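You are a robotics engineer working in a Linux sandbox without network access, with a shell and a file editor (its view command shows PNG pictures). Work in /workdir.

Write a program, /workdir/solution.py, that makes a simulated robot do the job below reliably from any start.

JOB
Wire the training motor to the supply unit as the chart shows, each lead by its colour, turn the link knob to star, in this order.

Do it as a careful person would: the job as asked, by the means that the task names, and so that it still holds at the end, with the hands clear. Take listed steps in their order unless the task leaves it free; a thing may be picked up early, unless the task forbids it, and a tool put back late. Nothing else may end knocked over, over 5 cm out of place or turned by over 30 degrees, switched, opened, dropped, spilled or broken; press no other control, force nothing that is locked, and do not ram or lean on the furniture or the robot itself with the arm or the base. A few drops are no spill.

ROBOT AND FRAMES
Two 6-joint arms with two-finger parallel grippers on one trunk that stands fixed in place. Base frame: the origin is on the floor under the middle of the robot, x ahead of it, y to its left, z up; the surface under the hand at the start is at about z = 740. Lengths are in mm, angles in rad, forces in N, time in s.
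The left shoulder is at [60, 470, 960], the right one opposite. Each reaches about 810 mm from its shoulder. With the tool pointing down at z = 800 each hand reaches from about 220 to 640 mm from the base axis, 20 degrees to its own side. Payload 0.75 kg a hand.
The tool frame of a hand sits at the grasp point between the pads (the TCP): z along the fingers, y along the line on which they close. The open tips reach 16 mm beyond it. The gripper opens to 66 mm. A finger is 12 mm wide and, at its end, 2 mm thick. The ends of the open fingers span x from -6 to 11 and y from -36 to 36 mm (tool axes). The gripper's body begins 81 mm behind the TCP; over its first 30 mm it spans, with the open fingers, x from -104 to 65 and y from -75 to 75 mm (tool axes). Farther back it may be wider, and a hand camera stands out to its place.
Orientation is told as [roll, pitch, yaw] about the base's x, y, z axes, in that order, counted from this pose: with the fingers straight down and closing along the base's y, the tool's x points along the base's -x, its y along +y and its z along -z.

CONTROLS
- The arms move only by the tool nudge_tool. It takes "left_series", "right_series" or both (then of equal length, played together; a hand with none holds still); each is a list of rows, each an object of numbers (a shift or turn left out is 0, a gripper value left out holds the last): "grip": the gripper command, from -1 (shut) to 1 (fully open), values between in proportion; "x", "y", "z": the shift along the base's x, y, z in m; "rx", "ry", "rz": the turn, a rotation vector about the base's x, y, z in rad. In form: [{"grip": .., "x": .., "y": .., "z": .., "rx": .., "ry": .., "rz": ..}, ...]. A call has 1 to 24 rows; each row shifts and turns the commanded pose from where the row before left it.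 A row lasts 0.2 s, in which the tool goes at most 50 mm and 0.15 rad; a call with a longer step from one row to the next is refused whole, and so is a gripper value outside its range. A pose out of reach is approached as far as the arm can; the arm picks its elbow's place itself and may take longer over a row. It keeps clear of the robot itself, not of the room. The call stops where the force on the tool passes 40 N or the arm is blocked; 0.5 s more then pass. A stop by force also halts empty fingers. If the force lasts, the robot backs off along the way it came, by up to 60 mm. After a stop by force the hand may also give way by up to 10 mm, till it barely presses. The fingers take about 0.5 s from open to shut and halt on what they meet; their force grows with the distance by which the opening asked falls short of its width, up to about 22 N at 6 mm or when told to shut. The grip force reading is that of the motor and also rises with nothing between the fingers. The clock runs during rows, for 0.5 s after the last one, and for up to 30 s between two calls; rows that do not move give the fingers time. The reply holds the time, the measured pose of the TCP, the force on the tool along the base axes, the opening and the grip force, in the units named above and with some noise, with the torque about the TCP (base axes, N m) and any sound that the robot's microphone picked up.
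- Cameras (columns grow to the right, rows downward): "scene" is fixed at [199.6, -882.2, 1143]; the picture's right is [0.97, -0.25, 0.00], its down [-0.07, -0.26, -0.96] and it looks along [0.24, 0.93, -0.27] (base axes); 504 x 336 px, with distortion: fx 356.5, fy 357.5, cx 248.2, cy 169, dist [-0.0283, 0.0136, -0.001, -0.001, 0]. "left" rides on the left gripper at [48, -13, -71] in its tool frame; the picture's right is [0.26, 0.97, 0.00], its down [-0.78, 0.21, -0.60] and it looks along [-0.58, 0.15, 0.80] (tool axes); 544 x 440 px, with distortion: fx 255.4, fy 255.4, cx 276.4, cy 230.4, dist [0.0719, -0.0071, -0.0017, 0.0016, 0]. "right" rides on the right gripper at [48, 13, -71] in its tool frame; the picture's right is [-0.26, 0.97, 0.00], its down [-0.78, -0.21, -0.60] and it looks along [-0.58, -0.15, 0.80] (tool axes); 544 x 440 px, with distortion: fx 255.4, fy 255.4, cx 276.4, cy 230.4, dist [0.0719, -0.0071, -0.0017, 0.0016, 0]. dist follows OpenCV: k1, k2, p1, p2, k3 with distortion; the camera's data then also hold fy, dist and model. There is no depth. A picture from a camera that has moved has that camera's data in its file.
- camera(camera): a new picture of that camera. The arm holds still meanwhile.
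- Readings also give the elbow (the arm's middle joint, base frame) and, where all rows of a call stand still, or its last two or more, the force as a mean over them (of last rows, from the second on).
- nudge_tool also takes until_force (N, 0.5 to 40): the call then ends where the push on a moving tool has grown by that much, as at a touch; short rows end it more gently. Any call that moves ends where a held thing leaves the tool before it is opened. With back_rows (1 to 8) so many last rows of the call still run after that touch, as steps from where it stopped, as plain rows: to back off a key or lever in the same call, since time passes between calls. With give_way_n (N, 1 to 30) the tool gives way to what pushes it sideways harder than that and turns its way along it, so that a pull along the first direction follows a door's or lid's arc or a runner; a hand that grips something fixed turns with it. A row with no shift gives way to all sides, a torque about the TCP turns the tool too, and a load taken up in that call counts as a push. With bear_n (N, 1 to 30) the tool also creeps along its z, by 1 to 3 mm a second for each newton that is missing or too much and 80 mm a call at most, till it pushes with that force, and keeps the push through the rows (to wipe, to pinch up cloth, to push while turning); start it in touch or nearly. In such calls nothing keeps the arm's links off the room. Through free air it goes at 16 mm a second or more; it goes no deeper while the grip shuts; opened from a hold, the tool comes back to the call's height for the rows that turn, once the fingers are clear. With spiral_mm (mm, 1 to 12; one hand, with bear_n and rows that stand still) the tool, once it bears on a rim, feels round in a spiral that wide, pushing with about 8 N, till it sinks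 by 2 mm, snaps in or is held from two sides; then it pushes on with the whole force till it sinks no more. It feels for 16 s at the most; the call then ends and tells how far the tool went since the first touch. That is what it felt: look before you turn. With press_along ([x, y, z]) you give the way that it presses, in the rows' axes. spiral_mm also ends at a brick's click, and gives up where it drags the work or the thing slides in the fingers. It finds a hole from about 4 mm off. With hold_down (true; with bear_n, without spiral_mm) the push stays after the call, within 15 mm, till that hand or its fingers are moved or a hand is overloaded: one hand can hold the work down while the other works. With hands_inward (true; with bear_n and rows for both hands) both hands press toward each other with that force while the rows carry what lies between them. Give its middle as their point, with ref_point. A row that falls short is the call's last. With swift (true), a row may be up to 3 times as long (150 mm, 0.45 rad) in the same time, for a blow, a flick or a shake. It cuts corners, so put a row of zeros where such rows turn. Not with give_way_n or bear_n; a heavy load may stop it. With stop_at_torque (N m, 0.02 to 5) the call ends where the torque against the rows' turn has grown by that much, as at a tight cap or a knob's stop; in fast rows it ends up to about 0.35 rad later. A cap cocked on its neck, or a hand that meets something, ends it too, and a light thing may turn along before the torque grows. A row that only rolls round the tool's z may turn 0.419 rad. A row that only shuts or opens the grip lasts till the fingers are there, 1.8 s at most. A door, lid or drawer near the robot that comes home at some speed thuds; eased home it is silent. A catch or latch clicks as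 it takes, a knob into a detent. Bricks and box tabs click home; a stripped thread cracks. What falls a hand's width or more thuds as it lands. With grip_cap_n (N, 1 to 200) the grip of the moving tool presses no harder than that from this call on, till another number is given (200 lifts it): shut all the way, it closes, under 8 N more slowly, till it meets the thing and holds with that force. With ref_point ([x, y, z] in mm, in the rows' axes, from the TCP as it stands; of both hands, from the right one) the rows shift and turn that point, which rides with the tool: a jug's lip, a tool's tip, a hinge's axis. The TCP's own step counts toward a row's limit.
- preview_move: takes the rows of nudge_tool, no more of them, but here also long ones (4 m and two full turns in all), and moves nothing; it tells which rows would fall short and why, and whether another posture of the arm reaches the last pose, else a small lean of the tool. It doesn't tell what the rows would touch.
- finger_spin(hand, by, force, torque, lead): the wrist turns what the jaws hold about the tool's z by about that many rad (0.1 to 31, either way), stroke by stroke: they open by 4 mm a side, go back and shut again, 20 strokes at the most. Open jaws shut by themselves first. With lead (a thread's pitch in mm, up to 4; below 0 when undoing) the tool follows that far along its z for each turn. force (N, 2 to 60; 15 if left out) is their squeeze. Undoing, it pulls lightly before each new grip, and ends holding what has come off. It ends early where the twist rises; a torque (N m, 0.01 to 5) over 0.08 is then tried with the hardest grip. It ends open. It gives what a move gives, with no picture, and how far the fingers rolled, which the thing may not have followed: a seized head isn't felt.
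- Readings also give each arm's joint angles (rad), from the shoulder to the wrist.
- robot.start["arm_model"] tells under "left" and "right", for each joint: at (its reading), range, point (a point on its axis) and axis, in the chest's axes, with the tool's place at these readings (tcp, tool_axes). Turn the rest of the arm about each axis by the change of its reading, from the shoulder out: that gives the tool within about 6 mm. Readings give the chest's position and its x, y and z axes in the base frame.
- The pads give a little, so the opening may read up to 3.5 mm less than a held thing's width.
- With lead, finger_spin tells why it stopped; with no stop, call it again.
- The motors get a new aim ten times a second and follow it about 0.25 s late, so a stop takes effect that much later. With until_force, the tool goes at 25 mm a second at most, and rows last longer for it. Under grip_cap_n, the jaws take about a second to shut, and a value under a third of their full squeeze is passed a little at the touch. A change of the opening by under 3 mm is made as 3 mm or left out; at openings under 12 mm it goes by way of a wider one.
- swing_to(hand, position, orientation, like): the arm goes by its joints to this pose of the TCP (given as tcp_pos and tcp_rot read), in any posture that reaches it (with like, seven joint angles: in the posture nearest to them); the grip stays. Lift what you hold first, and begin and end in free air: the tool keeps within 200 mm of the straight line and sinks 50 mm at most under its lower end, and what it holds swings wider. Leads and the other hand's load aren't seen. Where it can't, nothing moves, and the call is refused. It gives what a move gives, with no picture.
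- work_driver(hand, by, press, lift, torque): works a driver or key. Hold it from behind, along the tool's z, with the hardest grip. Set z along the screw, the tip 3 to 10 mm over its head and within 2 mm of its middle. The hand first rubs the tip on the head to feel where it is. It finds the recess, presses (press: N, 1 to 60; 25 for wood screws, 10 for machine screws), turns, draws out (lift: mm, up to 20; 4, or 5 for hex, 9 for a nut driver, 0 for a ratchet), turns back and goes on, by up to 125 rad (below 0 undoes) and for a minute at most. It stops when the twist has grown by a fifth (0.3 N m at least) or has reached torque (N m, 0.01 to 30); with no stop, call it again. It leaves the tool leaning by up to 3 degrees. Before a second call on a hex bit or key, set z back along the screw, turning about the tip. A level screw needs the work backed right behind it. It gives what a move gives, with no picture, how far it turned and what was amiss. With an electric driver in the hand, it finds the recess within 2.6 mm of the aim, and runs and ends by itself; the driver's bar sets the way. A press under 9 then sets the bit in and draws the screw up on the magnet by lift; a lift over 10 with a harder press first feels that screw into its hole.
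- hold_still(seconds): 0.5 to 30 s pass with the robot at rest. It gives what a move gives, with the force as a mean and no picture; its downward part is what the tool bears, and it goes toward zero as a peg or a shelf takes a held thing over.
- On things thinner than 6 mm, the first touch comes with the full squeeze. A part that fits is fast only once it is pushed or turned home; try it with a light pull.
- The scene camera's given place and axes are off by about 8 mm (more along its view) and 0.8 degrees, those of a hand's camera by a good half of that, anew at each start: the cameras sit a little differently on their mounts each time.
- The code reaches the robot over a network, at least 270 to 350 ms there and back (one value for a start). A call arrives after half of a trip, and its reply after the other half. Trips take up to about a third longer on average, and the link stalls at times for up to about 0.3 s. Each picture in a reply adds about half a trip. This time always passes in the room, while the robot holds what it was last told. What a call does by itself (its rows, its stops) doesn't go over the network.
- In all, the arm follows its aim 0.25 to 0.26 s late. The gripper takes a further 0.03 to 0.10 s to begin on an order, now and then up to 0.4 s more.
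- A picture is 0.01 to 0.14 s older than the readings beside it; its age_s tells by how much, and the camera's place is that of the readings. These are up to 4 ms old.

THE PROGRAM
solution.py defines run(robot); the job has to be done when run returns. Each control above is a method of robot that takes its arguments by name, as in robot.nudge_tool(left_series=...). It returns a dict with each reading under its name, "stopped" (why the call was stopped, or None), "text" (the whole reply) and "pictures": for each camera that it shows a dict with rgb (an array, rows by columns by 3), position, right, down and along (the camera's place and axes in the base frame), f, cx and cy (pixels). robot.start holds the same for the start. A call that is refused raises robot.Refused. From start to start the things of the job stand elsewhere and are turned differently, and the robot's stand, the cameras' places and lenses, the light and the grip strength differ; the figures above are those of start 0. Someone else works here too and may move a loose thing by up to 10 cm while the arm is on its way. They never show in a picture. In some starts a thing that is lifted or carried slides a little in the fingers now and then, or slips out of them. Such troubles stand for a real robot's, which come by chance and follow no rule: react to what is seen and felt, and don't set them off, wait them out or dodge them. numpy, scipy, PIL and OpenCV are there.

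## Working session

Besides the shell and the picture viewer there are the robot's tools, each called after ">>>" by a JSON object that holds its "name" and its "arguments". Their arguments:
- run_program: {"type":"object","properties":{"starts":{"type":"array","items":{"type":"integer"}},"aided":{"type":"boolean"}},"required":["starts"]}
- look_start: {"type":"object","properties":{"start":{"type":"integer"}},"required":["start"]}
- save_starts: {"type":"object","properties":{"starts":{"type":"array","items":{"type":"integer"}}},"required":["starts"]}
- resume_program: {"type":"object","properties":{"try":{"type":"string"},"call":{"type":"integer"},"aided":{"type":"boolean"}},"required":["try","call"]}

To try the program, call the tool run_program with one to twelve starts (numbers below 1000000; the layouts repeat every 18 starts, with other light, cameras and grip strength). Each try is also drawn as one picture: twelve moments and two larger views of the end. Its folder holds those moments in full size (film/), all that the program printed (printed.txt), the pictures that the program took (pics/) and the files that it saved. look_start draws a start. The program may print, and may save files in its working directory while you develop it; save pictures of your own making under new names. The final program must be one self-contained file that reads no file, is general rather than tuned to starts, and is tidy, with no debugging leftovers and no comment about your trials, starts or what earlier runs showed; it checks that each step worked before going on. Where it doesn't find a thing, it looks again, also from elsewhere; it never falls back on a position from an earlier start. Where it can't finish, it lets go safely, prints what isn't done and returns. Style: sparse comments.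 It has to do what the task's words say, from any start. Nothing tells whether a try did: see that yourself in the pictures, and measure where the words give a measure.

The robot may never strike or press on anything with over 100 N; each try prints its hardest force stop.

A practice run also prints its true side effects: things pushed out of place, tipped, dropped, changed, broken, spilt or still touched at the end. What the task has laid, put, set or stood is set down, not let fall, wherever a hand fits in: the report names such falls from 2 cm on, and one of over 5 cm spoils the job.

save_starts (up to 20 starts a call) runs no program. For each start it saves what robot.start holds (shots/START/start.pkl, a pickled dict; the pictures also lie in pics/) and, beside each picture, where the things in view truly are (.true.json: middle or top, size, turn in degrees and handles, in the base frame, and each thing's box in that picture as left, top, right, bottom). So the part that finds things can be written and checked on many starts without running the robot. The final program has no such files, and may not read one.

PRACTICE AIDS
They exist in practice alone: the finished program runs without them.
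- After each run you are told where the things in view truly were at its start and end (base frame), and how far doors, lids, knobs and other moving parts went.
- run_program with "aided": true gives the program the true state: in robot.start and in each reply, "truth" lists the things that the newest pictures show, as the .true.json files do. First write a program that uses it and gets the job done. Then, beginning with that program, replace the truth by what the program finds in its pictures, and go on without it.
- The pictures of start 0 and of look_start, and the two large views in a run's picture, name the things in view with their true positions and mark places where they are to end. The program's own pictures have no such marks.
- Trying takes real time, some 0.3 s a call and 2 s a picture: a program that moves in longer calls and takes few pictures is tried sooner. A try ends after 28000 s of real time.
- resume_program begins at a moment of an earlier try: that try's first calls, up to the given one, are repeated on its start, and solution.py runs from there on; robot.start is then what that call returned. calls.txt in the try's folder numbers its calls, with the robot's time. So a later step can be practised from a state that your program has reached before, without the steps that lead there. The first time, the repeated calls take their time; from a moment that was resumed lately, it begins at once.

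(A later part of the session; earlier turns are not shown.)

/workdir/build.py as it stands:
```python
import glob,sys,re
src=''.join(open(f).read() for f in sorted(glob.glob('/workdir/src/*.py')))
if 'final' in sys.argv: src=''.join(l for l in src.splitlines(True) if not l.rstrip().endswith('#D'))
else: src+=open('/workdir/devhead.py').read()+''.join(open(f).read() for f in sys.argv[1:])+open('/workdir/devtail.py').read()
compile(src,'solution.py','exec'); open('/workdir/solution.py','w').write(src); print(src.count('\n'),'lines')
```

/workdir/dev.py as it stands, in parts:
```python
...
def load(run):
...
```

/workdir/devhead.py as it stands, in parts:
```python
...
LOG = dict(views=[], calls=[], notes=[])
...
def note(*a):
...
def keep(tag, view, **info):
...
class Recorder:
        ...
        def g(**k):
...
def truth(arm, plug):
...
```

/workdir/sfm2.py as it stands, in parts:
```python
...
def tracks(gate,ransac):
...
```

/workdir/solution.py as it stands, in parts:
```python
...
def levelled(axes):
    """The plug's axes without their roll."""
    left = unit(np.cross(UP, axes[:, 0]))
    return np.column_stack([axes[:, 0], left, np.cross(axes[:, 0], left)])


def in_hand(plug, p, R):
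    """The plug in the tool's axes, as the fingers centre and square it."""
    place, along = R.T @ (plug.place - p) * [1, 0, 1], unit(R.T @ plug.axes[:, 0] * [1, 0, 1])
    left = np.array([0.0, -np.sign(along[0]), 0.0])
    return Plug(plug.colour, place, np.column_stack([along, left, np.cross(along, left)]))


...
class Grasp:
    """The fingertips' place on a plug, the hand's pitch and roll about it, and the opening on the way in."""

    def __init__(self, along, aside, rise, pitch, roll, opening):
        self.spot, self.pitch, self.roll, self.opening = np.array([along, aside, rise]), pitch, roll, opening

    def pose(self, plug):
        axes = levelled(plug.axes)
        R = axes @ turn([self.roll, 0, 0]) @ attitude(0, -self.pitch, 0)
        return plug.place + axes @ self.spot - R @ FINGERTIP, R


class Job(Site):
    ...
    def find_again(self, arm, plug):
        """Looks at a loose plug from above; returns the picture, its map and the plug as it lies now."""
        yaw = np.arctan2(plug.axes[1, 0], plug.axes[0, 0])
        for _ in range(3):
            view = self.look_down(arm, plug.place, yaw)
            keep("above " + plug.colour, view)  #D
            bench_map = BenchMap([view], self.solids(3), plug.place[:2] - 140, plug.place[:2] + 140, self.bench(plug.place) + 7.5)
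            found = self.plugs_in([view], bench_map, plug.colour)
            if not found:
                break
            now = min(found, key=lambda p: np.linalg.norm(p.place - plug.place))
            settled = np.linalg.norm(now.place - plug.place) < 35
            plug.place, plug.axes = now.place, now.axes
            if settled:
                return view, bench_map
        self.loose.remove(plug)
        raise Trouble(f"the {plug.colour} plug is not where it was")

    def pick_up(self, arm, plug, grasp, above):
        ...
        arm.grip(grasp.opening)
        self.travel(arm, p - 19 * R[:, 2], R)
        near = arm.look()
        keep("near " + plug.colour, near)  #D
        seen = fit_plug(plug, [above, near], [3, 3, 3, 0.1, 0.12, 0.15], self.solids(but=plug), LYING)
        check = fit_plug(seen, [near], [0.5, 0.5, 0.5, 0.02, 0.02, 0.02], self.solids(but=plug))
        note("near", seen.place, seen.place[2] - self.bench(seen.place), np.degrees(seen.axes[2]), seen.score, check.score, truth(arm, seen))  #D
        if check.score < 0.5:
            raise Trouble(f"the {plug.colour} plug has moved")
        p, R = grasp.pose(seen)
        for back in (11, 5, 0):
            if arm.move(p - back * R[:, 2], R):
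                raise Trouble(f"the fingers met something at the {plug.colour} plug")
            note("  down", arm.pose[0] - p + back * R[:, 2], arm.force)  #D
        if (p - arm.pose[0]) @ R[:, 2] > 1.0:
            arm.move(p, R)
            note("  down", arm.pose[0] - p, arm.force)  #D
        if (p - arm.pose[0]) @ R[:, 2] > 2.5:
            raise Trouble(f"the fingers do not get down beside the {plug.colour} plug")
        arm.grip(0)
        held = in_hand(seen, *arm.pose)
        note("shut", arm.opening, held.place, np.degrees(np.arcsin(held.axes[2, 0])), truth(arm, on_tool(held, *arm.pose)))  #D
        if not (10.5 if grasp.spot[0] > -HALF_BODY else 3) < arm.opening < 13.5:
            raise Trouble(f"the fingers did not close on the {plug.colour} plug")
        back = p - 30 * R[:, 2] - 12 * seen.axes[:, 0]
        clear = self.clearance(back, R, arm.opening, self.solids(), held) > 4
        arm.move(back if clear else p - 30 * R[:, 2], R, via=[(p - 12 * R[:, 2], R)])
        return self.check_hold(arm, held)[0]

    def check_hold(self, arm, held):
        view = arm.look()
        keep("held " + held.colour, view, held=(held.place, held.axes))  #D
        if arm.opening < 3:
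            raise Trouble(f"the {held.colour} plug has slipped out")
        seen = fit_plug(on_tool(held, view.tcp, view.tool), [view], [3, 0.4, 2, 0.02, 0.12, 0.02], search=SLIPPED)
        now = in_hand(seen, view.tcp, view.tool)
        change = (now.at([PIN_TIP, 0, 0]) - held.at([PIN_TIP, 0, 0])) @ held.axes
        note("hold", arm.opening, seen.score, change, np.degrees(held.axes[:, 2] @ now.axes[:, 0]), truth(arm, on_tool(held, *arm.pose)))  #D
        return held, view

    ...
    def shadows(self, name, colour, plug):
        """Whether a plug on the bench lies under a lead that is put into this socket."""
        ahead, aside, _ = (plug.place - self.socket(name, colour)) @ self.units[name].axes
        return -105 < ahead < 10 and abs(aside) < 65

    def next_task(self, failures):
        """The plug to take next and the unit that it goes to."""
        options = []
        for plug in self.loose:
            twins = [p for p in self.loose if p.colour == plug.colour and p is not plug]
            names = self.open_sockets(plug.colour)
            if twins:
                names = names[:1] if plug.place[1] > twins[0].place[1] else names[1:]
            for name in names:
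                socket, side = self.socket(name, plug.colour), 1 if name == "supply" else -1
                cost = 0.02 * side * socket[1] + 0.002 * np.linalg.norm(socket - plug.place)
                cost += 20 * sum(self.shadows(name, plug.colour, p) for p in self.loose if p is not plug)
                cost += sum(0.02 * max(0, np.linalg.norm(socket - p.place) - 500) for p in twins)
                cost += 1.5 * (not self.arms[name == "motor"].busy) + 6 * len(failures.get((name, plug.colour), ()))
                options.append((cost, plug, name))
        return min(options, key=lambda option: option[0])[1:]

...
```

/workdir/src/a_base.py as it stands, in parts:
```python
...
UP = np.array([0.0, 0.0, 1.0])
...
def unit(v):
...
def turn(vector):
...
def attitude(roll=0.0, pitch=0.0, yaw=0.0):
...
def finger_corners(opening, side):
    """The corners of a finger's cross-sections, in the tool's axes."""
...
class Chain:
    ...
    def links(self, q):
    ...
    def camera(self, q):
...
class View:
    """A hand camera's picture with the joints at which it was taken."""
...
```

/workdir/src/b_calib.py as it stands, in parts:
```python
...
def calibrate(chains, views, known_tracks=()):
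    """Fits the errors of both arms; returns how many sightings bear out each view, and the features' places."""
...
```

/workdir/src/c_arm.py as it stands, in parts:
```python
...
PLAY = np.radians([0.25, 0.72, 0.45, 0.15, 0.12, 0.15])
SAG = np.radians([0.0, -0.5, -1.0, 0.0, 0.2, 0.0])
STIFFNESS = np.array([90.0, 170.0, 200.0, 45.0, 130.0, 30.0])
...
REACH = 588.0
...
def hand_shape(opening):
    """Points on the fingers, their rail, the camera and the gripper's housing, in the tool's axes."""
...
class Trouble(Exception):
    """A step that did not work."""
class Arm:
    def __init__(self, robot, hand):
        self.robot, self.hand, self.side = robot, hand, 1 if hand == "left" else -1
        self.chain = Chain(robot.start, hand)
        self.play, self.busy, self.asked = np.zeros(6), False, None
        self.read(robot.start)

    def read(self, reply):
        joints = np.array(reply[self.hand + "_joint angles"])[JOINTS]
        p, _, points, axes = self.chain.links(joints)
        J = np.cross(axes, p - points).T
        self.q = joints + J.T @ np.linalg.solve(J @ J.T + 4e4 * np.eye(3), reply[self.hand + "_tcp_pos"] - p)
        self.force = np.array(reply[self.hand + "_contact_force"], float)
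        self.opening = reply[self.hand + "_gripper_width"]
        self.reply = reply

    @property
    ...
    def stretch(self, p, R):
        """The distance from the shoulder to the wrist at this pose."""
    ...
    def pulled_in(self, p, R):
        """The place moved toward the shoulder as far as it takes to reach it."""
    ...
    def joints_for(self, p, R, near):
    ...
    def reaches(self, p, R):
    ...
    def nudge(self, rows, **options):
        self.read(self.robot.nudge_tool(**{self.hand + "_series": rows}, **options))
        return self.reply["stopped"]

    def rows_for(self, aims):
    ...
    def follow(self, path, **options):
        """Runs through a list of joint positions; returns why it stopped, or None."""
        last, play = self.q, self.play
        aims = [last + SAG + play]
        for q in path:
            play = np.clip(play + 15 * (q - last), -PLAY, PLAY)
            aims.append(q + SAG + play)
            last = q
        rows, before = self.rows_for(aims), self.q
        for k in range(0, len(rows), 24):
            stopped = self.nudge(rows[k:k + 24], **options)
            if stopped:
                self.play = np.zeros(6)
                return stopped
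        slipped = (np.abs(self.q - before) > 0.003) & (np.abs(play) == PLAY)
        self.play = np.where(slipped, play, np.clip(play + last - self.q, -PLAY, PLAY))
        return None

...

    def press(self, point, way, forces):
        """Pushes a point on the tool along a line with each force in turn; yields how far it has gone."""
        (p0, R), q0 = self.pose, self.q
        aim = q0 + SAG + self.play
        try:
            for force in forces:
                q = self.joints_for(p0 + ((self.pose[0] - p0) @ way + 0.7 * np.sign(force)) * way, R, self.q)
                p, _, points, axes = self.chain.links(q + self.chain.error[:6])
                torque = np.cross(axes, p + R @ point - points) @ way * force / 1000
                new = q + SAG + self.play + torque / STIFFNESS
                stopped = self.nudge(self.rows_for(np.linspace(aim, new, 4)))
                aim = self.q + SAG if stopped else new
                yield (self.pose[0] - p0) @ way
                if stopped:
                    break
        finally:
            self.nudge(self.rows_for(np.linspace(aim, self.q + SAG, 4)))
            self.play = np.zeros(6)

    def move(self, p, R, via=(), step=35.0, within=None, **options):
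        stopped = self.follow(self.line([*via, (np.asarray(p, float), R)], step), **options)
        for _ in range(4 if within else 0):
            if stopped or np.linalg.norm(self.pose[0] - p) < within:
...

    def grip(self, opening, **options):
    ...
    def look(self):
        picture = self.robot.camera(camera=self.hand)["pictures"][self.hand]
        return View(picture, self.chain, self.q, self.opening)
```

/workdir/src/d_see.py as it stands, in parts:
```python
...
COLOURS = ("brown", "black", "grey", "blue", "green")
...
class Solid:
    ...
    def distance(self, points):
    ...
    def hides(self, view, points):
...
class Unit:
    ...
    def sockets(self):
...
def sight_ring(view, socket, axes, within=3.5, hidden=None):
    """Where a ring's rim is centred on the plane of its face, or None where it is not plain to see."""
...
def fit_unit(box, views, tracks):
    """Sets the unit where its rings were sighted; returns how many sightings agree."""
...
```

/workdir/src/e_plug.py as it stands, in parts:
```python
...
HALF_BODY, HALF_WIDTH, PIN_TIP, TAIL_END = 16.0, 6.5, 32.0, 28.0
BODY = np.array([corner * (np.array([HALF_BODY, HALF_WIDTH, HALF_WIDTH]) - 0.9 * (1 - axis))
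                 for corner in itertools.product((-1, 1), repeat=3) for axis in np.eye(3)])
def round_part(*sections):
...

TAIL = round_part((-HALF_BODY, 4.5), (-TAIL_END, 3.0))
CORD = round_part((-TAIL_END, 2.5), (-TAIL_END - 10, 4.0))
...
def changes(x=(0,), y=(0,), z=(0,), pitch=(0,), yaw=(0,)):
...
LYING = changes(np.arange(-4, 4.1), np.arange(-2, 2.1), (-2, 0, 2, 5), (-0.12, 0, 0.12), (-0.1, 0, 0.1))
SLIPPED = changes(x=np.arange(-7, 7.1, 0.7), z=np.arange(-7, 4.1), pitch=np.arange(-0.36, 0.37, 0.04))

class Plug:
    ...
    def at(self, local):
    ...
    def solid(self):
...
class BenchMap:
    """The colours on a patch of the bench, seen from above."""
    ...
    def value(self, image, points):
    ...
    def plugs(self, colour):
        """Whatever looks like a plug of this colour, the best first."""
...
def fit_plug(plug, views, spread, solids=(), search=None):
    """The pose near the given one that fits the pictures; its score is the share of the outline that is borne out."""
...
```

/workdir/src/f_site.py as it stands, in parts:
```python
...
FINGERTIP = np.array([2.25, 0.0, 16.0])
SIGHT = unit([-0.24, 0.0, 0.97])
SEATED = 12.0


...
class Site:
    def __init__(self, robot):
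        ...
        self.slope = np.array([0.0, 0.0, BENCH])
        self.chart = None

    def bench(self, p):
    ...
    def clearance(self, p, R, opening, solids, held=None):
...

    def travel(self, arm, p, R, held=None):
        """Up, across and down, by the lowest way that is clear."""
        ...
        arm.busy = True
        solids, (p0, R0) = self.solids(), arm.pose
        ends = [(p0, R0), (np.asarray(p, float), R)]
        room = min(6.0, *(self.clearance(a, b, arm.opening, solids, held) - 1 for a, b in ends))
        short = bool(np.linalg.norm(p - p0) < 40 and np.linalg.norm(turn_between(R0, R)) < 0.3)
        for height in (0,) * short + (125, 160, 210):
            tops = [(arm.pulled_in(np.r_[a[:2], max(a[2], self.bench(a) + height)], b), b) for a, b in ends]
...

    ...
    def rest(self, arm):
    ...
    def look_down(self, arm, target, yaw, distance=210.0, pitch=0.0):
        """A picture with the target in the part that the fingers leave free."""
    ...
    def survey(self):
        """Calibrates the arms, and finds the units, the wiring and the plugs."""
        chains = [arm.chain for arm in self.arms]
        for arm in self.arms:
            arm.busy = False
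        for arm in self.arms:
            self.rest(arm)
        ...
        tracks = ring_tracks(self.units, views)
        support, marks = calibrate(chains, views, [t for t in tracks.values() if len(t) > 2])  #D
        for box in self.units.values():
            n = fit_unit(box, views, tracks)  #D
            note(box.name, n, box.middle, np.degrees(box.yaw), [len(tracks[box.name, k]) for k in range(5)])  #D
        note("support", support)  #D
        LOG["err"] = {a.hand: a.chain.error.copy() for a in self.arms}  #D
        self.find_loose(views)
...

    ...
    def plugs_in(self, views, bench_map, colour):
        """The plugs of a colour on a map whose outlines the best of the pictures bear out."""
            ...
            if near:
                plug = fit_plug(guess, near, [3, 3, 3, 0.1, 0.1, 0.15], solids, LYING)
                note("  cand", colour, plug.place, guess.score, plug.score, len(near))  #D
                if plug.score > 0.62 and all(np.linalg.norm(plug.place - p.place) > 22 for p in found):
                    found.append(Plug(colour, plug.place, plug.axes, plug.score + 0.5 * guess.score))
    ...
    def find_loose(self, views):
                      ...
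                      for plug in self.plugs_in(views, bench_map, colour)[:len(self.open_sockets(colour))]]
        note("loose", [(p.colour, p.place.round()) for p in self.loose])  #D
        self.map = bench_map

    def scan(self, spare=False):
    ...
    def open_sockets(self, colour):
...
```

```bash
cd /workdir && python - <<'EOF'
s=open('src/e_plug.py').read()
s=s.replace("- 0.9 * (1 - axis))","- 1.1 * (1 - axis))").replace("TAIL = round_part((-HALF_BODY, 4.5), (-TAIL_END, 3.0))","TAIL = round_part((-HALF_BODY, 4.4), (-TAIL_END, 2.5))")
open('src/e_plug.py','w').write(s)

s=open('src/c_arm.py').read()
a=s.index("    def press(self"); b=s.index("    def move(self")
s=s[:a]+'''    def push(self, point, way, force, R=None):
        """Bears on a point of the tool, each joint aimed ahead as far as its softness takes; with R, it slides on in that attitude."""
        start, q, play = self.q + SAG + self.play if self.aim is None else self.aim, self.q, 0
        if R is not None:
            p = self.pose[0] + self.pose[1] @ point - R @ point
            q = self.joints_for(p + 0.7 * way, R, self.q)
            play = np.clip(3 * (self.joints_for(p + 5 * way, R, q) - q), -PLAY, PLAY)
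        p, R, points, axes = self.chain.links(q + self.chain.error[:6])
        torque = np.cross(axes, p + R @ point - points) @ way * force / 1000
        self.aim = q + SAG + play + torque / STIFFNESS
        return self.nudge(self.rows_for(np.linspace(start, self.aim, 4)))

    def ease(self):
        if self.aim is not None:
            start, self.aim, self.play = self.aim, None, np.zeros(6)
            self.nudge(self.rows_for(np.linspace(start, self.q + SAG, 4)))

'''+s[b:]
s=s.replace('''        self.play, self.busy, self.asked = np.zeros(6), False, None
''','''        self.play, self.aim, self.asked = np.zeros(6), None, None
        self.busy, self.held, self.heard = False, None, ""
''')
s=s.replace('''        self.reply = reply
''','''        self.heard += str(reply.get("heard", ""))
        self.reply = reply  #D
''')
s=s.replace('''        self.read(self.robot.nudge_tool(**{self.hand + "_series": rows}, **options))
        return self.reply["stopped"]
''','''        reply = self.robot.nudge_tool(**{self.hand + "_series": rows}, **options)
        self.read(reply)
        if reply["stopped"]:
            self.aim, self.play = None, -SAG
            note("STOP", reply["stopped"])  #D
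        return reply["stopped"]
''')
s=s.replace('''            if stopped:
                self.play = np.zeros(6)
                return stopped
''','''            if stopped:
                return stopped
''')
s=s.replace('''        picture = self.robot.camera(camera=self.hand)["pictures"][self.hand]
        return View(picture, self.chain, self.q, self.opening)''','''        reply = self.robot.camera(camera=self.hand)
        self.heard += str(reply.get("heard", ""))
        return View(reply["pictures"][self.hand], self.chain, self.q, self.opening)''')
open('src/c_arm.py','w').write(s)

s=open('src/f_site.py').read()
s=s.replace("SEATED = 12.0\n","")
s=s.replace("        self.chart = None\n","")
s=s.replace("for height in (0,) * short + (125, 160, 210):","for height in (0,) * short + (90, 125, 160, 210):")
s=s.replace("def travel(self, arm, p, R, held=None):","def travel(self, arm, p, R):")
s=s.replace("solids, (p0, R0) = self.solids(), arm.pose\n","solids, held, (p0, R0) = self.solids(), arm.held, arm.pose\n")
s=s.replace('''        for arm in self.arms:
            arm.busy = False
''','')
s=s.replace('''        support, marks = calibrate(chains, views, [t for t in tracks.values() if len(t) > 2])  #D
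        for box in self.units.values():
            n = fit_unit(box, views, tracks)  #D
            note(box.name, n, box.middle, np.degrees(box.yaw), [len(tracks[box.name, k]) for k in range(5)])  #D
        note("support", support)  #D
''','''        calibrate(chains, views, [t for t in tracks.values() if len(t) > 2])
        for box in self.units.values():
            fit_unit(box, views, tracks)
            note(box.name, box.middle, np.degrees(box.yaw), [len(tracks[box.name, k]) for k in range(5)])  #D
''')
s=s.replace("[3, 3, 3, 0.1, 0.1, 0.15], solids, LYING)","ON_BENCH, solids, LYING)")
s=s.replace('''                note("  cand", colour, plug.place, guess.score, plug.score, len(near))  #D
''','''                LOG["cands"].append((len(LOG["calls"]), colour, plug.place, guess.score, plug.score, len(near)))  #D
''')
s=s.replace('''        note("loose", [(p.colour, p.place.round()) for p in self.loose])  #D
        self.map = bench_map
''','''        note("loose", *[f"{p.colour}{p.place[:2].astype(int)}{p.score:.2f}" for p in self.loose])  #D
''')
open('src/f_site.py','w').write(s)
s=open('src/e_plug.py').read()
s=s.replace("SLIPPED = changes(","ON_BENCH = (3, 3, 2.5, 0.03, 0.06, 0.15)\nSLIPPED = changes(")
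open('src/e_plug.py','w').write(s)
EOF
cat > src/g_job.py <<'EOF'


# The job: each plug is picked up, carried to its socket and pushed home; then the knob is turned.

PIN_LENGTH = PIN_TIP - HALF_BODY
HOLE_SEARCH = [(0, 0), (0, 0), (2.2, 0), (-2.2, 0), (0, 2.5), (0, -2.5)]


def levelled(axes):
    """The plug's axes without their roll."""
    left = unit(np.cross(UP, axes[:, 0]))
    return np.column_stack([axes[:, 0], left, np.cross(axes[:, 0], left)])


def in_hand(plug, p, R):
    """The plug in the tool's axes, as the fingers centre and square it."""
    place, along = R.T @ (plug.place - p) * [1, 0, 1], unit(R.T @ plug.axes[:, 0] * [1, 0, 1])
    left = np.array([0.0, -np.sign(along[0]), 0.0])
    return Plug(plug.colour, place, np.column_stack([along, left, np.cross(along, left)]))


def on_tool(held, p, R):
    return Plug(held.colour, p + R @ held.place, R @ held.axes)


class Grasp:
    """The fingertips' place on a plug, the hand's pitch and roll about it, and the opening on the way in."""

    def __init__(self, along=-4, aside=0, rise=-2.3, pitch=0.26, roll=0.0, opening=24):
        self.spot, self.pitch, self.roll, self.opening = np.array([along, aside, rise]), pitch, roll, opening

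    def pose(self, plug):
        axes = levelled(plug.axes)
        R = axes @ turn([self.roll, 0, 0]) @ attitude(0, -self.pitch, 0)
        return plug.place + axes @ self.spot - R @ FINGERTIP, R

    def hold(self):
        plug = Plug(None, np.zeros(3), np.eye(3))
        return in_hand(plug, *self.pose(plug))


class Job(Site):
    def __init__(self, robot):
        super().__init__(robot)
        self.failures, self.starred = {}, False

    def socket(self, name, colour):
        return self.units[name].sockets[self.wiring[colour][name]]

    def socket_pose(self, arm, name, colour, held):
        """A cost and the hand's attitude for this socket, rolled as far as it takes to reach it; None if none does."""
        box, tip, options = self.units[name], held.at([PIN_TIP, 0, 0]), []
        home = self.socket(name, colour) + PIN_LENGTH * box.axes[:, 0]
        others = [plug.solid() for plug in self.seated.values()]
        for roll in np.arange(-12, 42, 3):
            R = box.axes @ turn([-arm.side * np.radians(roll), 0, 0]) @ held.axes.T
            p = home - R @ tip
            if arm.stretch(p, R) <= REACH and self.clearance(p, R, 20, [box.solid()]) > 1:
                room = self.clearance(p, R, 20, others)
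                strain = max(0, arm.stretch(p, R) - REACH + 30)
                options.append((abs(roll) + 0.7 * strain + 8 * max(0, 4 - room), R))
        return min(options, key=lambda option: option[0], default=None)

    def hands_for(self, name, colour):
        """The arms that reach this socket, the better first, each with the best pitch of its grasp."""
        best = []
        for arm in self.arms:
            poses = [(self.socket_pose(arm, name, colour, Grasp(pitch=pitch).hold()), pitch) for pitch in np.radians([15, 21, 27])]
            costs = [(pose[0] + 120 * pitch + 60 * (arm is not self.arms[name == "motor"]), pitch) for pose, pitch in poses if pose]
            if costs:
                best.append((*min(costs), arm))
        return [(arm, pitch) for _, pitch, arm in sorted(best, key=lambda option: option[0])]

    def plan_grasp(self, arm, plug, bench_map, pitch=None):
        """The least costly grasp: one fit for a socket if its pitch is given, else any that lifts the plug."""
        solids = [s for s in self.solids() if s.distance(plug.place) < 200]
        others = [p.solid() for c in COLOURS for p in bench_map.plugs(c)
                  if p.score > 0.8 and 10 < np.linalg.norm(p.place - plug.place) < 70]
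        clutter = np.max([bench_map.maps[c] for c in COLOURS if c != plug.colour], axis=0)
        failed = [grasp for place, grasp in self.failures.get(plug.colour, ()) if np.linalg.norm(place - plug.place) < 30]
        axes, options = levelled(plug.axes), []
        places = (-4, -8, -1) if pitch else (-4, -11, 4, 11, -21)
        pitches = (pitch,) if pitch else np.radians([15, 0, 30, 45, -20])
        rolls = np.radians([0, 8, -8, 16, -16] if pitch else [0, 15, -15, 26, -26, 35, -35])
        for along, (opening, aside), rise, tilt, roll in itertools.product(
                places, ((26, 0), (21, 0), (21, 2), (21, -2), (18, 0)), (-2.8, -1.2, 0.4), pitches, rolls):
            gap = opening / 2 - abs(aside) - HALF_WIDTH
            cost = 0.12 * abs(along + 4) + 2.5 / gap + 0.5 * (rise + 2.8) + 6 * abs(roll) + 2 * abs(tilt - pitches[0])
            swept = np.array([[x, side * y, 0] for side in (1, -1) for x in along + np.linspace(-6, 6, 5)
                              for y in np.linspace(8.5, opening / 2 + side * aside + 4, 4)])
            cost += (12 if rise < -2 else 5) * bench_map.value(clutter, plug.place + swept @ axes.T).mean()
            cost += sum(3 for g in failed if abs(g.spot[0] - along) < 2 and abs(g.roll - roll) < 0.2)
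            options.append((cost, Grasp(along, aside, rise, tilt, roll, opening)))
        best = (np.inf, None)
        for cost, grasp in sorted(options, key=lambda option: option[0]):
            if cost >= best[0]:
                break
            p, R = grasp.pose(plug)
            low = min(c[2] for side in (1, -1) for c in p + finger_corners(grasp.opening, side)[:4] @ R.T)
            if low < min(self.bench(p), plug.place[2] - HALF_WIDTH) + 0.8 or arm.stretch(p, R) > REACH:
                continue
            room = self.clearance(p, R, grasp.opening, solids)
            if room > 1.5 and arm.reaches(p, R):
                cost += 0.6 * max(0, 5 - room) + 1.5 * max(0, 1.5 - self.clearance(p, R, grasp.opening, others))
                best = min(best, (cost, grasp), key=lambda option: option[0])
        note("grasp", best[0], best[1] and (best[1].spot, np.degrees([best[1].pitch, best[1].roll]), best[1].opening))  #D
        return best[1]

    def find_again(self, arm, plug):
        """Looks at a loose plug from above and sets it where it lies now; returns the picture and its map."""
        for _ in range(3):
            view = self.look_down(arm, plug.place, np.arctan2(plug.axes[1, 0], plug.axes[0, 0]))
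            keep("above " + plug.colour, view)  #D
            bench_map = BenchMap([view], self.solids(3), plug.place[:2] - 150, plug.place[:2] + 150, self.bench(plug.place) + 7.5)
            found = self.plugs_in([view], bench_map, plug.colour)
            if not found:
                break
            now = min(found, key=lambda p: np.linalg.norm(p.place - plug.place) - 150 * p.score)
            settled = np.linalg.norm(now.place - plug.place) < 35
            plug.place, plug.axes = now.place, now.axes
            if settled:
                return view, bench_map
        self.loose.remove(plug)
        raise Trouble(f"the {plug.colour} plug is not where it was")

    def pick_up(self, arm, plug, grasp, above):
        self.failures.setdefault(plug.colour, []).append((plug.place, grasp))
        p, R = grasp.pose(plug)
        arm.grip(grasp.opening)
        self.travel(arm, p - 19 * R[:, 2], R)
        near = arm.look()
        keep("near " + plug.colour, near)  #D
        seen = fit_plug(plug, [above, near], ON_BENCH, self.solids(), LYING)
        check = fit_plug(seen, [near], (0.5, 0.5, 0.5, 0.02, 0.02, 0.02), self.solids())
        note("near", seen.place, seen.place[2] - self.bench(seen.place), np.degrees(seen.axes[2, :2]), seen.score, check.score, truth(arm, seen))  #D
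        if check.score < 0.5:
            raise Trouble(f"the {plug.colour} plug has moved")
        p, R = grasp.pose(seen)
        for back in (10, 4, 0):
            if arm.move(p - back * R[:, 2], R):
                raise Trouble(f"the fingers met something at the {plug.colour} plug")
        if (p - arm.pose[0]) @ R[:, 2] > 1.0:
            arm.move(p, R)
        note("  down", (arm.pose[0] - p) @ seen.axes, arm.force)  #D
        if (p - arm.pose[0]) @ R[:, 2] > 2.5:
            raise Trouble(f"the fingers do not get down beside the {plug.colour} plug")
        arm.grip(0)
        held = in_hand(seen, *arm.pose)
        note("shut", arm.opening, held.place, np.degrees(np.arcsin(held.axes[2, 0])), truth(arm, on_tool(held, *arm.pose)))  #D
        if not (10.5 if grasp.spot[0] > -HALF_BODY else 3) < arm.opening < 13.5:
            arm.grip(grasp.opening)
            raise Trouble(f"the fingers did not close on the {plug.colour} plug")
        arm.held = held
        self.loose.remove(plug)
        up, back = p - 25 * R[:, 2], p - 25 * R[:, 2] - 15 * seen.axes[:, 0]
        arm.move(back if self.clearance(back, R, arm.opening, self.solids(), held) > 4 else up, R, via=[(p - 10 * R[:, 2], R)])

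    def put_down(self, arm, toward=None):
        """Lays the held plug on an open part of the bench, near the given place or else near the hand."""
        held, (p0, R0) = arm.held, arm.pose
        now = on_tool(held, p0, R0)
        goal, yaw = now.place if toward is None else toward, np.arctan2(now.axes[1, 0], now.axes[0, 0])
        front = min(box.middle[0] for box in self.units.values())
        ends = [p.place for p in [*self.loose, *self.seated.values()] if p.colour == held.colour]

        def cost(spot):
            crowd = sum(max(0, 75 - np.linalg.norm(spot - p.place)) for p in self.loose)
            return np.linalg.norm((spot - goal)[:2]) + 5 * crowd + sum(3 * max(0, np.linalg.norm(spot - e) - 440) for e in ends)

        spots = [np.array([x, y, self.bench([x, y])]) for x in np.arange(front - 120, 280, -25) for y in np.arange(-300, 301, 25)]
        for spot in sorted(spots, key=cost)[:40]:
            R = turn(yaw * UP) @ held.axes.T
            p = spot + HALF_WIDTH * UP - R @ held.place
            p[2] += 1.5 + max(0, spot[2] - (p + hand_shape(13) @ R.T)[:, 2].min())
            if arm.reaches(p, R) and self.clearance(p, R, 26, self.solids(), held) > 8:
                self.travel(arm, p + 12 * UP, R)
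                arm.move(p, R, step=6)
                break
        note("put down", on_tool(held, *arm.pose).place, arm.opening)  #D
        if arm.opening > 2:
            self.loose.append(on_tool(held, *arm.pose))
        self.let_go(arm)

    def let_go(self, arm):
        arm.ease()
        arm.grip(20)
        arm.held, (p, R) = None, arm.pose
        arm.move(arm.pulled_in(p - 30 * R[:, 2], R), R, via=[(p - 12 * R[:, 2], R)])

    def check_hold(self, arm):
        """Sees how the plug sits in the fingers now; returns the picture."""
        held = arm.held
        if arm.opening < 2:
            arm.held = None
            raise Trouble(f"the {held.colour} plug has slipped out")
        view = arm.look()
        keep("held " + held.colour, view, held=(held.place, held.axes))  #D
        seen = fit_plug(on_tool(held, view.tcp, view.tool), [view], (3, 0.4, 2, 0.02, 0.08, 0.02), search=SLIPPED)
        now = Plug(held.colour, view.tool.T @ (seen.place - view.tcp), view.tool.T @ seen.axes)
        change = (now.at([PIN_TIP, 0, 0]) - held.at([PIN_TIP, 0, 0])) @ held.axes
        note("hold", arm.opening, seen.score, change, np.degrees(held.axes[:, 2] @ now.axes[:, 0]), truth(arm, on_tool(now, *arm.pose)))  #D
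        if seen.score < 0.5 or not 10.5 < arm.opening < 13.5:
            raise Trouble(f"the {held.colour} plug sits badly in the fingers")
        arm.held = now
        return view

    def enter(self, arm, name, offset):
        """Brings the pin into the hole; returns how far in it is."""
        colour, box = arm.held.colour, self.units[name]
        socket, way = self.socket(name, colour), box.axes[:, 0]
        for _ in range(3):
            pose, tip = self.socket_pose(arm, name, colour, arm.held), arm.held.at([PIN_TIP, 0, 0])
            if pose is None:
                raise Trouble(f"the {colour} plug cannot go in as it is held")
            R = pose[1]
            self.travel(arm, socket - 18 * way + R @ ([0, -7 * arm.side, 0] - tip), R)
            view = self.check_hold(arm)
            if np.linalg.norm(arm.held.at([PIN_TIP, 0, 0]) - tip) < 6:
                break
        else:
            raise Trouble(f"the {colour} plug keeps sliding in the fingers")
        R, tip = (self.socket_pose(arm, name, colour, arm.held) or pose)[1], arm.held.at([PIN_TIP, 0, 0])
        ring = sight_ring(view, socket, box.axes, 2.5, lambda points: on_tool(arm.held, view.tcp, view.tool).solid().hides(view, points))  #D
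        note("ring", None if ring is None else ring - socket, "roll", np.degrees(np.arcsin((R @ arm.held.axes)[2, 1])), arm.stretch(*arm.pose))  #D
        # Along the camera's line of sight to the tip, so that an error in its distance does no harm.
        sight, hole = R @ unit(tip - arm.chain.mount[0]), socket + box.axes @ [0, *offset]
        for gap in (12, 7, 3, 0, -2.5):
            arm.move(hole - gap * sight - R @ tip, R)
            note("  in", gap, arm.pose[0] + arm.pose[1] @ tip - (hole - gap * sight), truth(arm, on_tool(arm.held, *arm.pose)))  #D
        for force in (4, 7, 9, 10, 11, 12):
            arm.push(tip, way, force, R)
            note("  slide", force, arm.pose[0] + arm.pose[1] @ tip - socket, arm.force, truth(arm, on_tool(arm.held, *arm.pose)))  #D
            if self.depth(arm, name) > 11:
                break
        return self.depth(arm, name)

    def depth(self, arm, name):
        plug = on_tool(arm.held, *arm.pose)
        return (plug.at([PIN_TIP, 0, 0]) - self.socket(name, plug.colour)) @ self.units[name].axes[:, 0]

    def push_home(self, arm, name):
        """Pushes harder and harder until the plug snaps in."""
        tip, way = arm.held.at([PIN_TIP, 0, 0]), self.units[name].axes[:, 0]
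        for force in (15, 18, 21, 23, 25, 27, 29, 31):
            if "snap" in arm.heard:
                break
            arm.push(tip, way, force)
            note("  push", force, arm.pose[0] + arm.pose[1] @ tip - self.socket(name, arm.held.colour), arm.force, arm.heard, truth(arm, on_tool(arm.held, *arm.pose)))  #D
        arm.ease()
        return "snap" in arm.heard

    def draw_out(self, arm, name):
        arm.ease()
        tip, way, R = arm.held.at([PIN_TIP, 0, 0]), self.units[name].axes[:, 0], arm.pose[1]
        for force in (3, 4, 5, 6, 8, 10, 12):
            if self.depth(arm, name) < 4:
                break
            arm.push(tip, -way, force, R)
        arm.ease()
        arm.move(arm.pose[0] - (self.depth(arm, name) + 12) * way, R, step=8)

    def insert(self, arm, name):
        colour = arm.held.colour
        for offset in HOLE_SEARCH:
            arm.heard = ""
            if self.enter(arm, name, offset) > 7 and self.push_home(arm, name):
                break
            note("MISSED")  #D
            keep("missed " + colour, arm.look(), held=(arm.held.place, arm.held.axes))  #D
            self.draw_out(arm, name)
        else:
            raise Trouble(f"the {colour} plug does not go into the {name}'s socket")
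        way = self.units[name].axes[:, 0]
        left = unit(np.cross(np.cross(way, arm.pose[1] @ arm.held.axes[:, 1]), way))
        home = Plug(colour, self.socket(name, colour) - HALF_BODY * way, np.column_stack([way, left, np.cross(way, left)]))
        keep("pushed " + colour, arm.look(), held=(arm.held.place, arm.held.axes), home=(home.place, home.axes))  #D
        self.let_go(arm)
        self.seated[name, colour] = home
        self.failures.pop(colour, None)
        keep("left " + colour, arm.look(), home=(home.place, home.axes))  #D
        note("SEATED", name, colour, truth(arm, home))  #D

    def shadows(self, name, colour, plug):
        """Whether a plug on the bench lies under a lead that is put into this socket."""
        ahead, aside, _ = (plug.place - self.socket(name, colour)) @ self.units[name].axes
        return -105 < ahead < 10 and abs(aside) < 65

    def next_task(self):
        """The plug to take next and the unit that it goes to."""
        options, between = [], np.mean([box.middle[1] for box in self.units.values()])
        for plug in self.loose:
            twins = [p.place[1] for p in self.loose if p.colour == plug.colour and p is not plug]
            names = self.open_sockets(plug.colour)
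            name = names[0] if plug.place[1] > (twins + [between])[0] else names[-1]
            socket, arm = self.socket(name, plug.colour), self.arms[name == "motor"]
            cost = 0.01 * arm.side * socket[1] + 8 * (not arm.busy) + 12 * len(self.failures.get(plug.colour, ()))
            cost += 20 * sum(self.shadows(name, plug.colour, p) for p in self.loose if p is not plug)
            options.append((cost, plug, name))
        return min(options, key=lambda option: option[0])[1:]

    def connect(self, plug, name):
        """Puts the plug into its socket, or else moves it to where it can be taken better."""
        hands = self.hands_for(name, plug.colour)
        if not hands:
            raise Trouble(f"the {name}'s socket for the {plug.colour} lead is out of reach")
        within = [arm for arm in self.arms if np.linalg.norm((plug.place - arm.chain.points[1])[:2]) < 700]
        arm, pitch = ([hand for hand in hands if hand[0] in within] or hands)[0]
        if arm not in within:
            arm, pitch = self.arms[int(plug.place[1] < 0)], None
        note("TASK", plug.colour, name, arm.hand, pitch and np.degrees(pitch), plug.place)  #D
        state(self)  #D
        above, bench_map = self.find_again(arm, plug)
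        grasp = pitch and self.plan_grasp(arm, plug, bench_map, pitch)
        if grasp:
            self.pick_up(arm, plug, grasp, above)
            return self.insert(arm, name)
        for arm in sorted(self.arms, key=lambda other: other is not arm):
            grasp = self.plan_grasp(arm, plug, bench_map)
            if grasp:
                self.pick_up(arm, plug, grasp, above)
                return self.put_down(arm, self.socket(name, plug.colour) + [-150, 60 * hands[0][0].side, 0])
        self.failures.setdefault(plug.colour, []).append((plug.place, Grasp()))
        raise Trouble(f"the {plug.colour} plug cannot be grasped where it lies")

    def recover(self):
        for arm in self.arms:
            arm.ease()
            if arm.held:
                self.put_down(arm)

    def wire(self):
        scanned = True
        for _ in range(24):
            if len(self.seated) == 10:
                return
            try:
                if not self.loose:
                    self.scan(spare=scanned)
                    scanned = True
                    continue
                plug, name = self.next_task()
                if not self.arms[name == "motor"].busy and not scanned:
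                    self.scan()
                    scanned = True
                    continue
                scanned = False
                self.connect(plug, name)
            except Trouble as trouble:
                note("TROUBLE", trouble)  #D
                self.recover()


def run(robot):
    job = Job(robot)
    job.survey()
    job.wire()
    for arm in job.arms:
        job.rest(arm)
EOF
cat >> devhead.py <<'EOF'
LOG["cands"] = []; LOG["states"] = {}
def state(job):
    P = lambda p: (p.colour, p.place.copy(), p.axes.copy(), p.score)
    LOG["states"][len(LOG["calls"])] = dict(arms=[dict(error=a.chain.error.copy(), tint=a.chain.tint, play=a.play.copy(), asked=a.asked, busy=a.busy, q=a.q.copy(), opening=a.opening) for a in job.arms],
        units={n: (u.middle.copy(), u.yaw) for n, u in job.units.items()}, wiring=job.wiring, slope=job.slope.copy(), loose=[P(p) for p in job.loose], seated={k: P(p) for k, p in job.seated.items()})
def restore(robot, run, call):
    D = pickle.load(open(f"/workdir/runs/{run}/log.pkl", "rb")); S = D["states"][call]
    robot.start = LOG["start"] = D["start"]; LOG["truth"] = D["truth"]; job = Job(robot)
    for a, s in zip(job.arms, S["arms"]):
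        a.chain.error, a.chain.tint, a.play, a.asked, a.busy, a.q, a.opening = (s[k] for k in ("error", "tint", "play", "asked", "busy", "q", "opening"))
    job.units = {n: Unit(n, *u) for n, u in S["units"].items()}; job.wiring, job.slope = S["wiring"], S["slope"]
    job.loose = [Plug(*p) for p in S["loose"]]; job.seated = {k: Plug(*p) for k, p in S["seated"].items()}
    return job
EOF
python build.py
```

```text
1554 lines
```

>>> {"name": "run_program", "arguments": {"starts": [8,10], "aided": true}}

```text
start 8: the program crashed; ended at 288 s after 154 calls; force stops 7, the hardest at 40 N; side effects: none; picture: runs/015_start8/film.png
truly, at the start (base frame, mm): brown lead middle [393.0, -46.0, 743.0]; brown plug middle [391.0, 216.0, 746.0], turned 128.0 degrees; brown plug middle [394.0, -308.0, 746.0], turned 130.0 degrees; black lead middle [486.0, -18.0, 743.0]; black plug middle [498.0, 244.0, 746.0], turned 45.0 degrees; black plug middle [473.0, -280.0, 746.0], turned 53.0 degrees; grey lead middle [332.0, -123.0, 743.0]; grey plug middle [313.0, 138.0, 746.0], turned 54.0 degrees; grey plug middle [351.0, -384.0, 746.0], turned 50.0 degrees; blue lead middle [433.0, -9.0, 743.0]; blue plug middle [437.0, 253.0, 746.0], turned 86.0 degrees; blue plug middle [429.0, -271.0, 746.0], turned 62.0 degrees; green lead middle [446.0, -153.0, 743.0]; green plug middle [447.0, 108.0, 746.0], turned 128.0 degrees; green plug middle [418.0, -413.0, 746.0], turned 95.0 degrees; link knob middle [582.0, -170.0, 830.0], turned to -45.0 degrees (shut -45.0, open 45.0)
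truly, at the end (base frame, mm): brown lead middle [391.0, -46.0, 743.0]; brown plug middle [391.0, 216.0, 746.0], turned 104.0 degrees; brown plug middle [394.0, -308.0, 746.0], turned 104.0 degrees; black lead middle [486.0, -18.0, 743.0]; black plug middle [498.0, 244.0, 746.0], turned 66.0 degrees; black plug middle [473.0, -280.0, 746.0], turned 68.0 degrees; grey lead middle [331.0, -123.0, 743.0]; grey plug middle [313.0, 138.0, 746.0], turned 54.0 degrees; grey plug middle [351.0, -384.0, 746.0], turned 65.0 degrees; blue lead middle [391.0, -67.0, 745.0]; blue plug middle [507.0, 48.0, 748.0], turned 171.0 degrees; blue plug middle [428.0, -303.0, 746.0], turned 124.0 degrees; green lead middle [429.0, -182.0, 751.0]; green plug middle [515.0, -1.0, 787.0], turned -85.0 degrees; green plug middle [415.0, -435.0, 746.0], turned 153.0 degrees; link knob middle [582.0, -170.0, 830.0], turned to -45.0 degrees (shut -45.0, open 45.0)
truly, parts that move: link knob turns from -45 (shut) to 45 (open) degrees: -45 at the start, -45 to -45 on the way, -45 at the end
Traceback (most recent call last):
  File "solution.py", line 1496, in wire
    self.connect(plug, name)
    ~~~~~~~~~~~~^^^^^^^^^^^^
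  File "solution.py", line 1465, in connect
    return self.insert(arm, name)
           ~~~~~~~~~~~^^^^^^^^^^^
  File "solution.py", line 1415, in insert
    if self.enter(arm, name, offset) > 7 and self.push_home(arm, name):
       ~~~~~~~~~~^^^^^^^^^^^^^^^^^^^
  File "solution.py", line 1365, in enter
    self.travel(arm, socket - 18 * way + R @ ([0, -7 * arm.side, 0] - tip), R)
    ~~~~~~~~~~~^^^^^^^^^^^^^^^^^^^^^^^^^^^^^^^^^^^^^^^^^^^^^^^^^^^^^^^^^^^^^^^
  File "solution.py", line 1036, in travel
    raise Trouble(f"the {arm.hand} hand met something on its way")
<run_path>.Trouble: the left hand met something on its way

During handling of the above exception, another exception occurred:

Traceback (most recent call last):
  File "solution.py", line 1553, in run
    try: _run(robot)
         ~~~~^^^^^^^
  File "solution.py", line 1505, in run
    job.wire()
    ~~~~~~~~^^
  File "solution.py", line 1499, in wire
    self.recover()
    ~~~~~~~~~~~~^^
  File "solution.py", line 1478, in recover
    self.put_down(arm)
    ~~~~~~~~~~~~~^^^^^
  File "solution.py", line 1325, in put_down
    self.travel(arm, p + 12 * UP, R)
    ~~~~~~~~~~~^^^^^^^^^^^^^^^^^^^^^
  File "solution.py", line 1036, in travel
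    raise Trouble(f"the {arm.hand} hand met something on its way")
<run_path>.Trouble: the left hand met something on its way

start 10: the program crashed; ended at 949 s after 638 calls; force stops 4, the hardest at 40 N; side effects: mw black lead a is still touched; picture: runs/015_start10/film.png
truly, at the start (base frame, mm): brown lead middle [414.0, 50.0, 743.0]; brown plug middle [384.0, 308.0, 752.0], turned 28.0 degrees; brown plug middle [432.0, -211.0, 746.0], turned 164.0 degrees; black lead middle [477.0, 43.0, 743.0]; black plug middle [489.0, 305.0, 746.0], turned 44.0 degrees; black plug middle [465.0, -219.0, 746.0], turned 56.0 degrees; grey lead middle [385.0, 206.0, 743.0]; grey plug middle [408.0, 465.0, 746.0], turned 9.0 degrees; grey plug middle [351.0, -51.0, 746.0], turned 2.0 degrees; blue lead middle [426.0, 139.0, 744.0]; blue plug middle [382.0, 394.0, 747.0], turned -84.0 degrees; blue plug middle [434.0, -115.0, 746.0], turned -9.0 degrees; green lead middle [336.0, 16.0, 743.0]; green plug middle [352.0, 276.0, 746.0], turned 166.0 degrees; green plug middle [305.0, -242.0, 746.0], turned -165.0 degrees; link knob middle [582.0, -20.0, 830.0], turned to -45.0 degrees (shut -45.0, open 45.0)
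truly, at the end (base frame, mm): brown lead middle [408.0, 47.0, 743.0]; brown plug middle [298.0, 265.0, 746.0], turned 34.0 degrees; brown plug middle [431.0, -210.0, 746.0], turned 132.0 degrees; black lead middle [441.0, 74.0, 759.0]; black plug middle [508.0, 268.0, 779.0], turned -176.0 degrees; black plug middle [468.0, -183.0, 746.0], turned 114.0 degrees; grey lead middle [358.0, 118.0, 745.0]; grey plug middle [338.0, 216.0, 750.0], turned 97.0 degrees; grey plug middle [322.0, -106.0, 746.0], turned -149.0 degrees; blue lead middle [429.0, 102.0, 749.0]; blue plug middle [491.0, 250.0, 748.0], turned 152.0 degrees; blue plug middle [445.0, -136.0, 746.0], turned 21.0 degrees; green lead middle [294.0, -11.0, 743.0]; green plug middle [411.0, 148.0, 752.0], turned 62.0 degrees; green plug middle [301.0, -262.0, 746.0], turned 28.0 degrees; relay middle [360.0, -435.0, 758.0], turned -78.0 degrees
truly, parts that move: link knob turns from -45 (shut) to 45 (open) degrees: -45 at the start, -45 to -45 on the way, -45 at the end
Traceback (most recent call last):
  File "solution.py", line 1496, in wire
    self.connect(plug, name)
    ~~~~~~~~~~~~^^^^^^^^^^^^
  File "solution.py", line 1465, in connect
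    return self.insert(arm, name)
           ~~~~~~~~~~~^^^^^^^^^^^
  File "solution.py", line 1415, in insert
    if self.enter(arm, name, offset) > 7 and self.push_home(arm, name):
       ~~~~~~~~~~^^^^^^^^^^^^^^^^^^^
  File "solution.py", line 1365, in enter
    self.travel(arm, socket - 18 * way + R @ ([0, -7 * arm.side, 0] - tip), R)
    ~~~~~~~~~~~^^^^^^^^^^^^^^^^^^^^^^^^^^^^^^^^^^^^^^^^^^^^^^^^^^^^^^^^^^^^^^^
  File "solution.py", line 1036, in travel
    raise Trouble(f"the {arm.hand} hand met something on its way")
<run_path>.Trouble: the left hand met something on its way

During handling of the above exception, another exception occurred:

Traceback (most recent call last):
  File "solution.py", line 1553, in run
    try: _run(robot)
         ~~~~^^^^^^^
  File "solution.py", line 1505, in run
    job.wire()
    ~~~~~~~~^^
  File "solution.py", line 1499, in wire
    self.recover()
    ~~~~~~~~~~~~^^
  File "solution.py", line 1478, in recover
    self.put_down(arm)
    ~~~~~~~~~~~~~^^^^^
  File "solution.py", line 1325, in put_down
    self.travel(arm, p + 12 * UP, R)
    ~~~~~~~~~~~^^^^^^^^^^^^^^^^^^^^^
  File "solution.py", line 1036, in travel
    raise Trouble(f"the {arm.hand} hand met something on its way")
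<run_path>.Trouble: the left hand met something on its way
```

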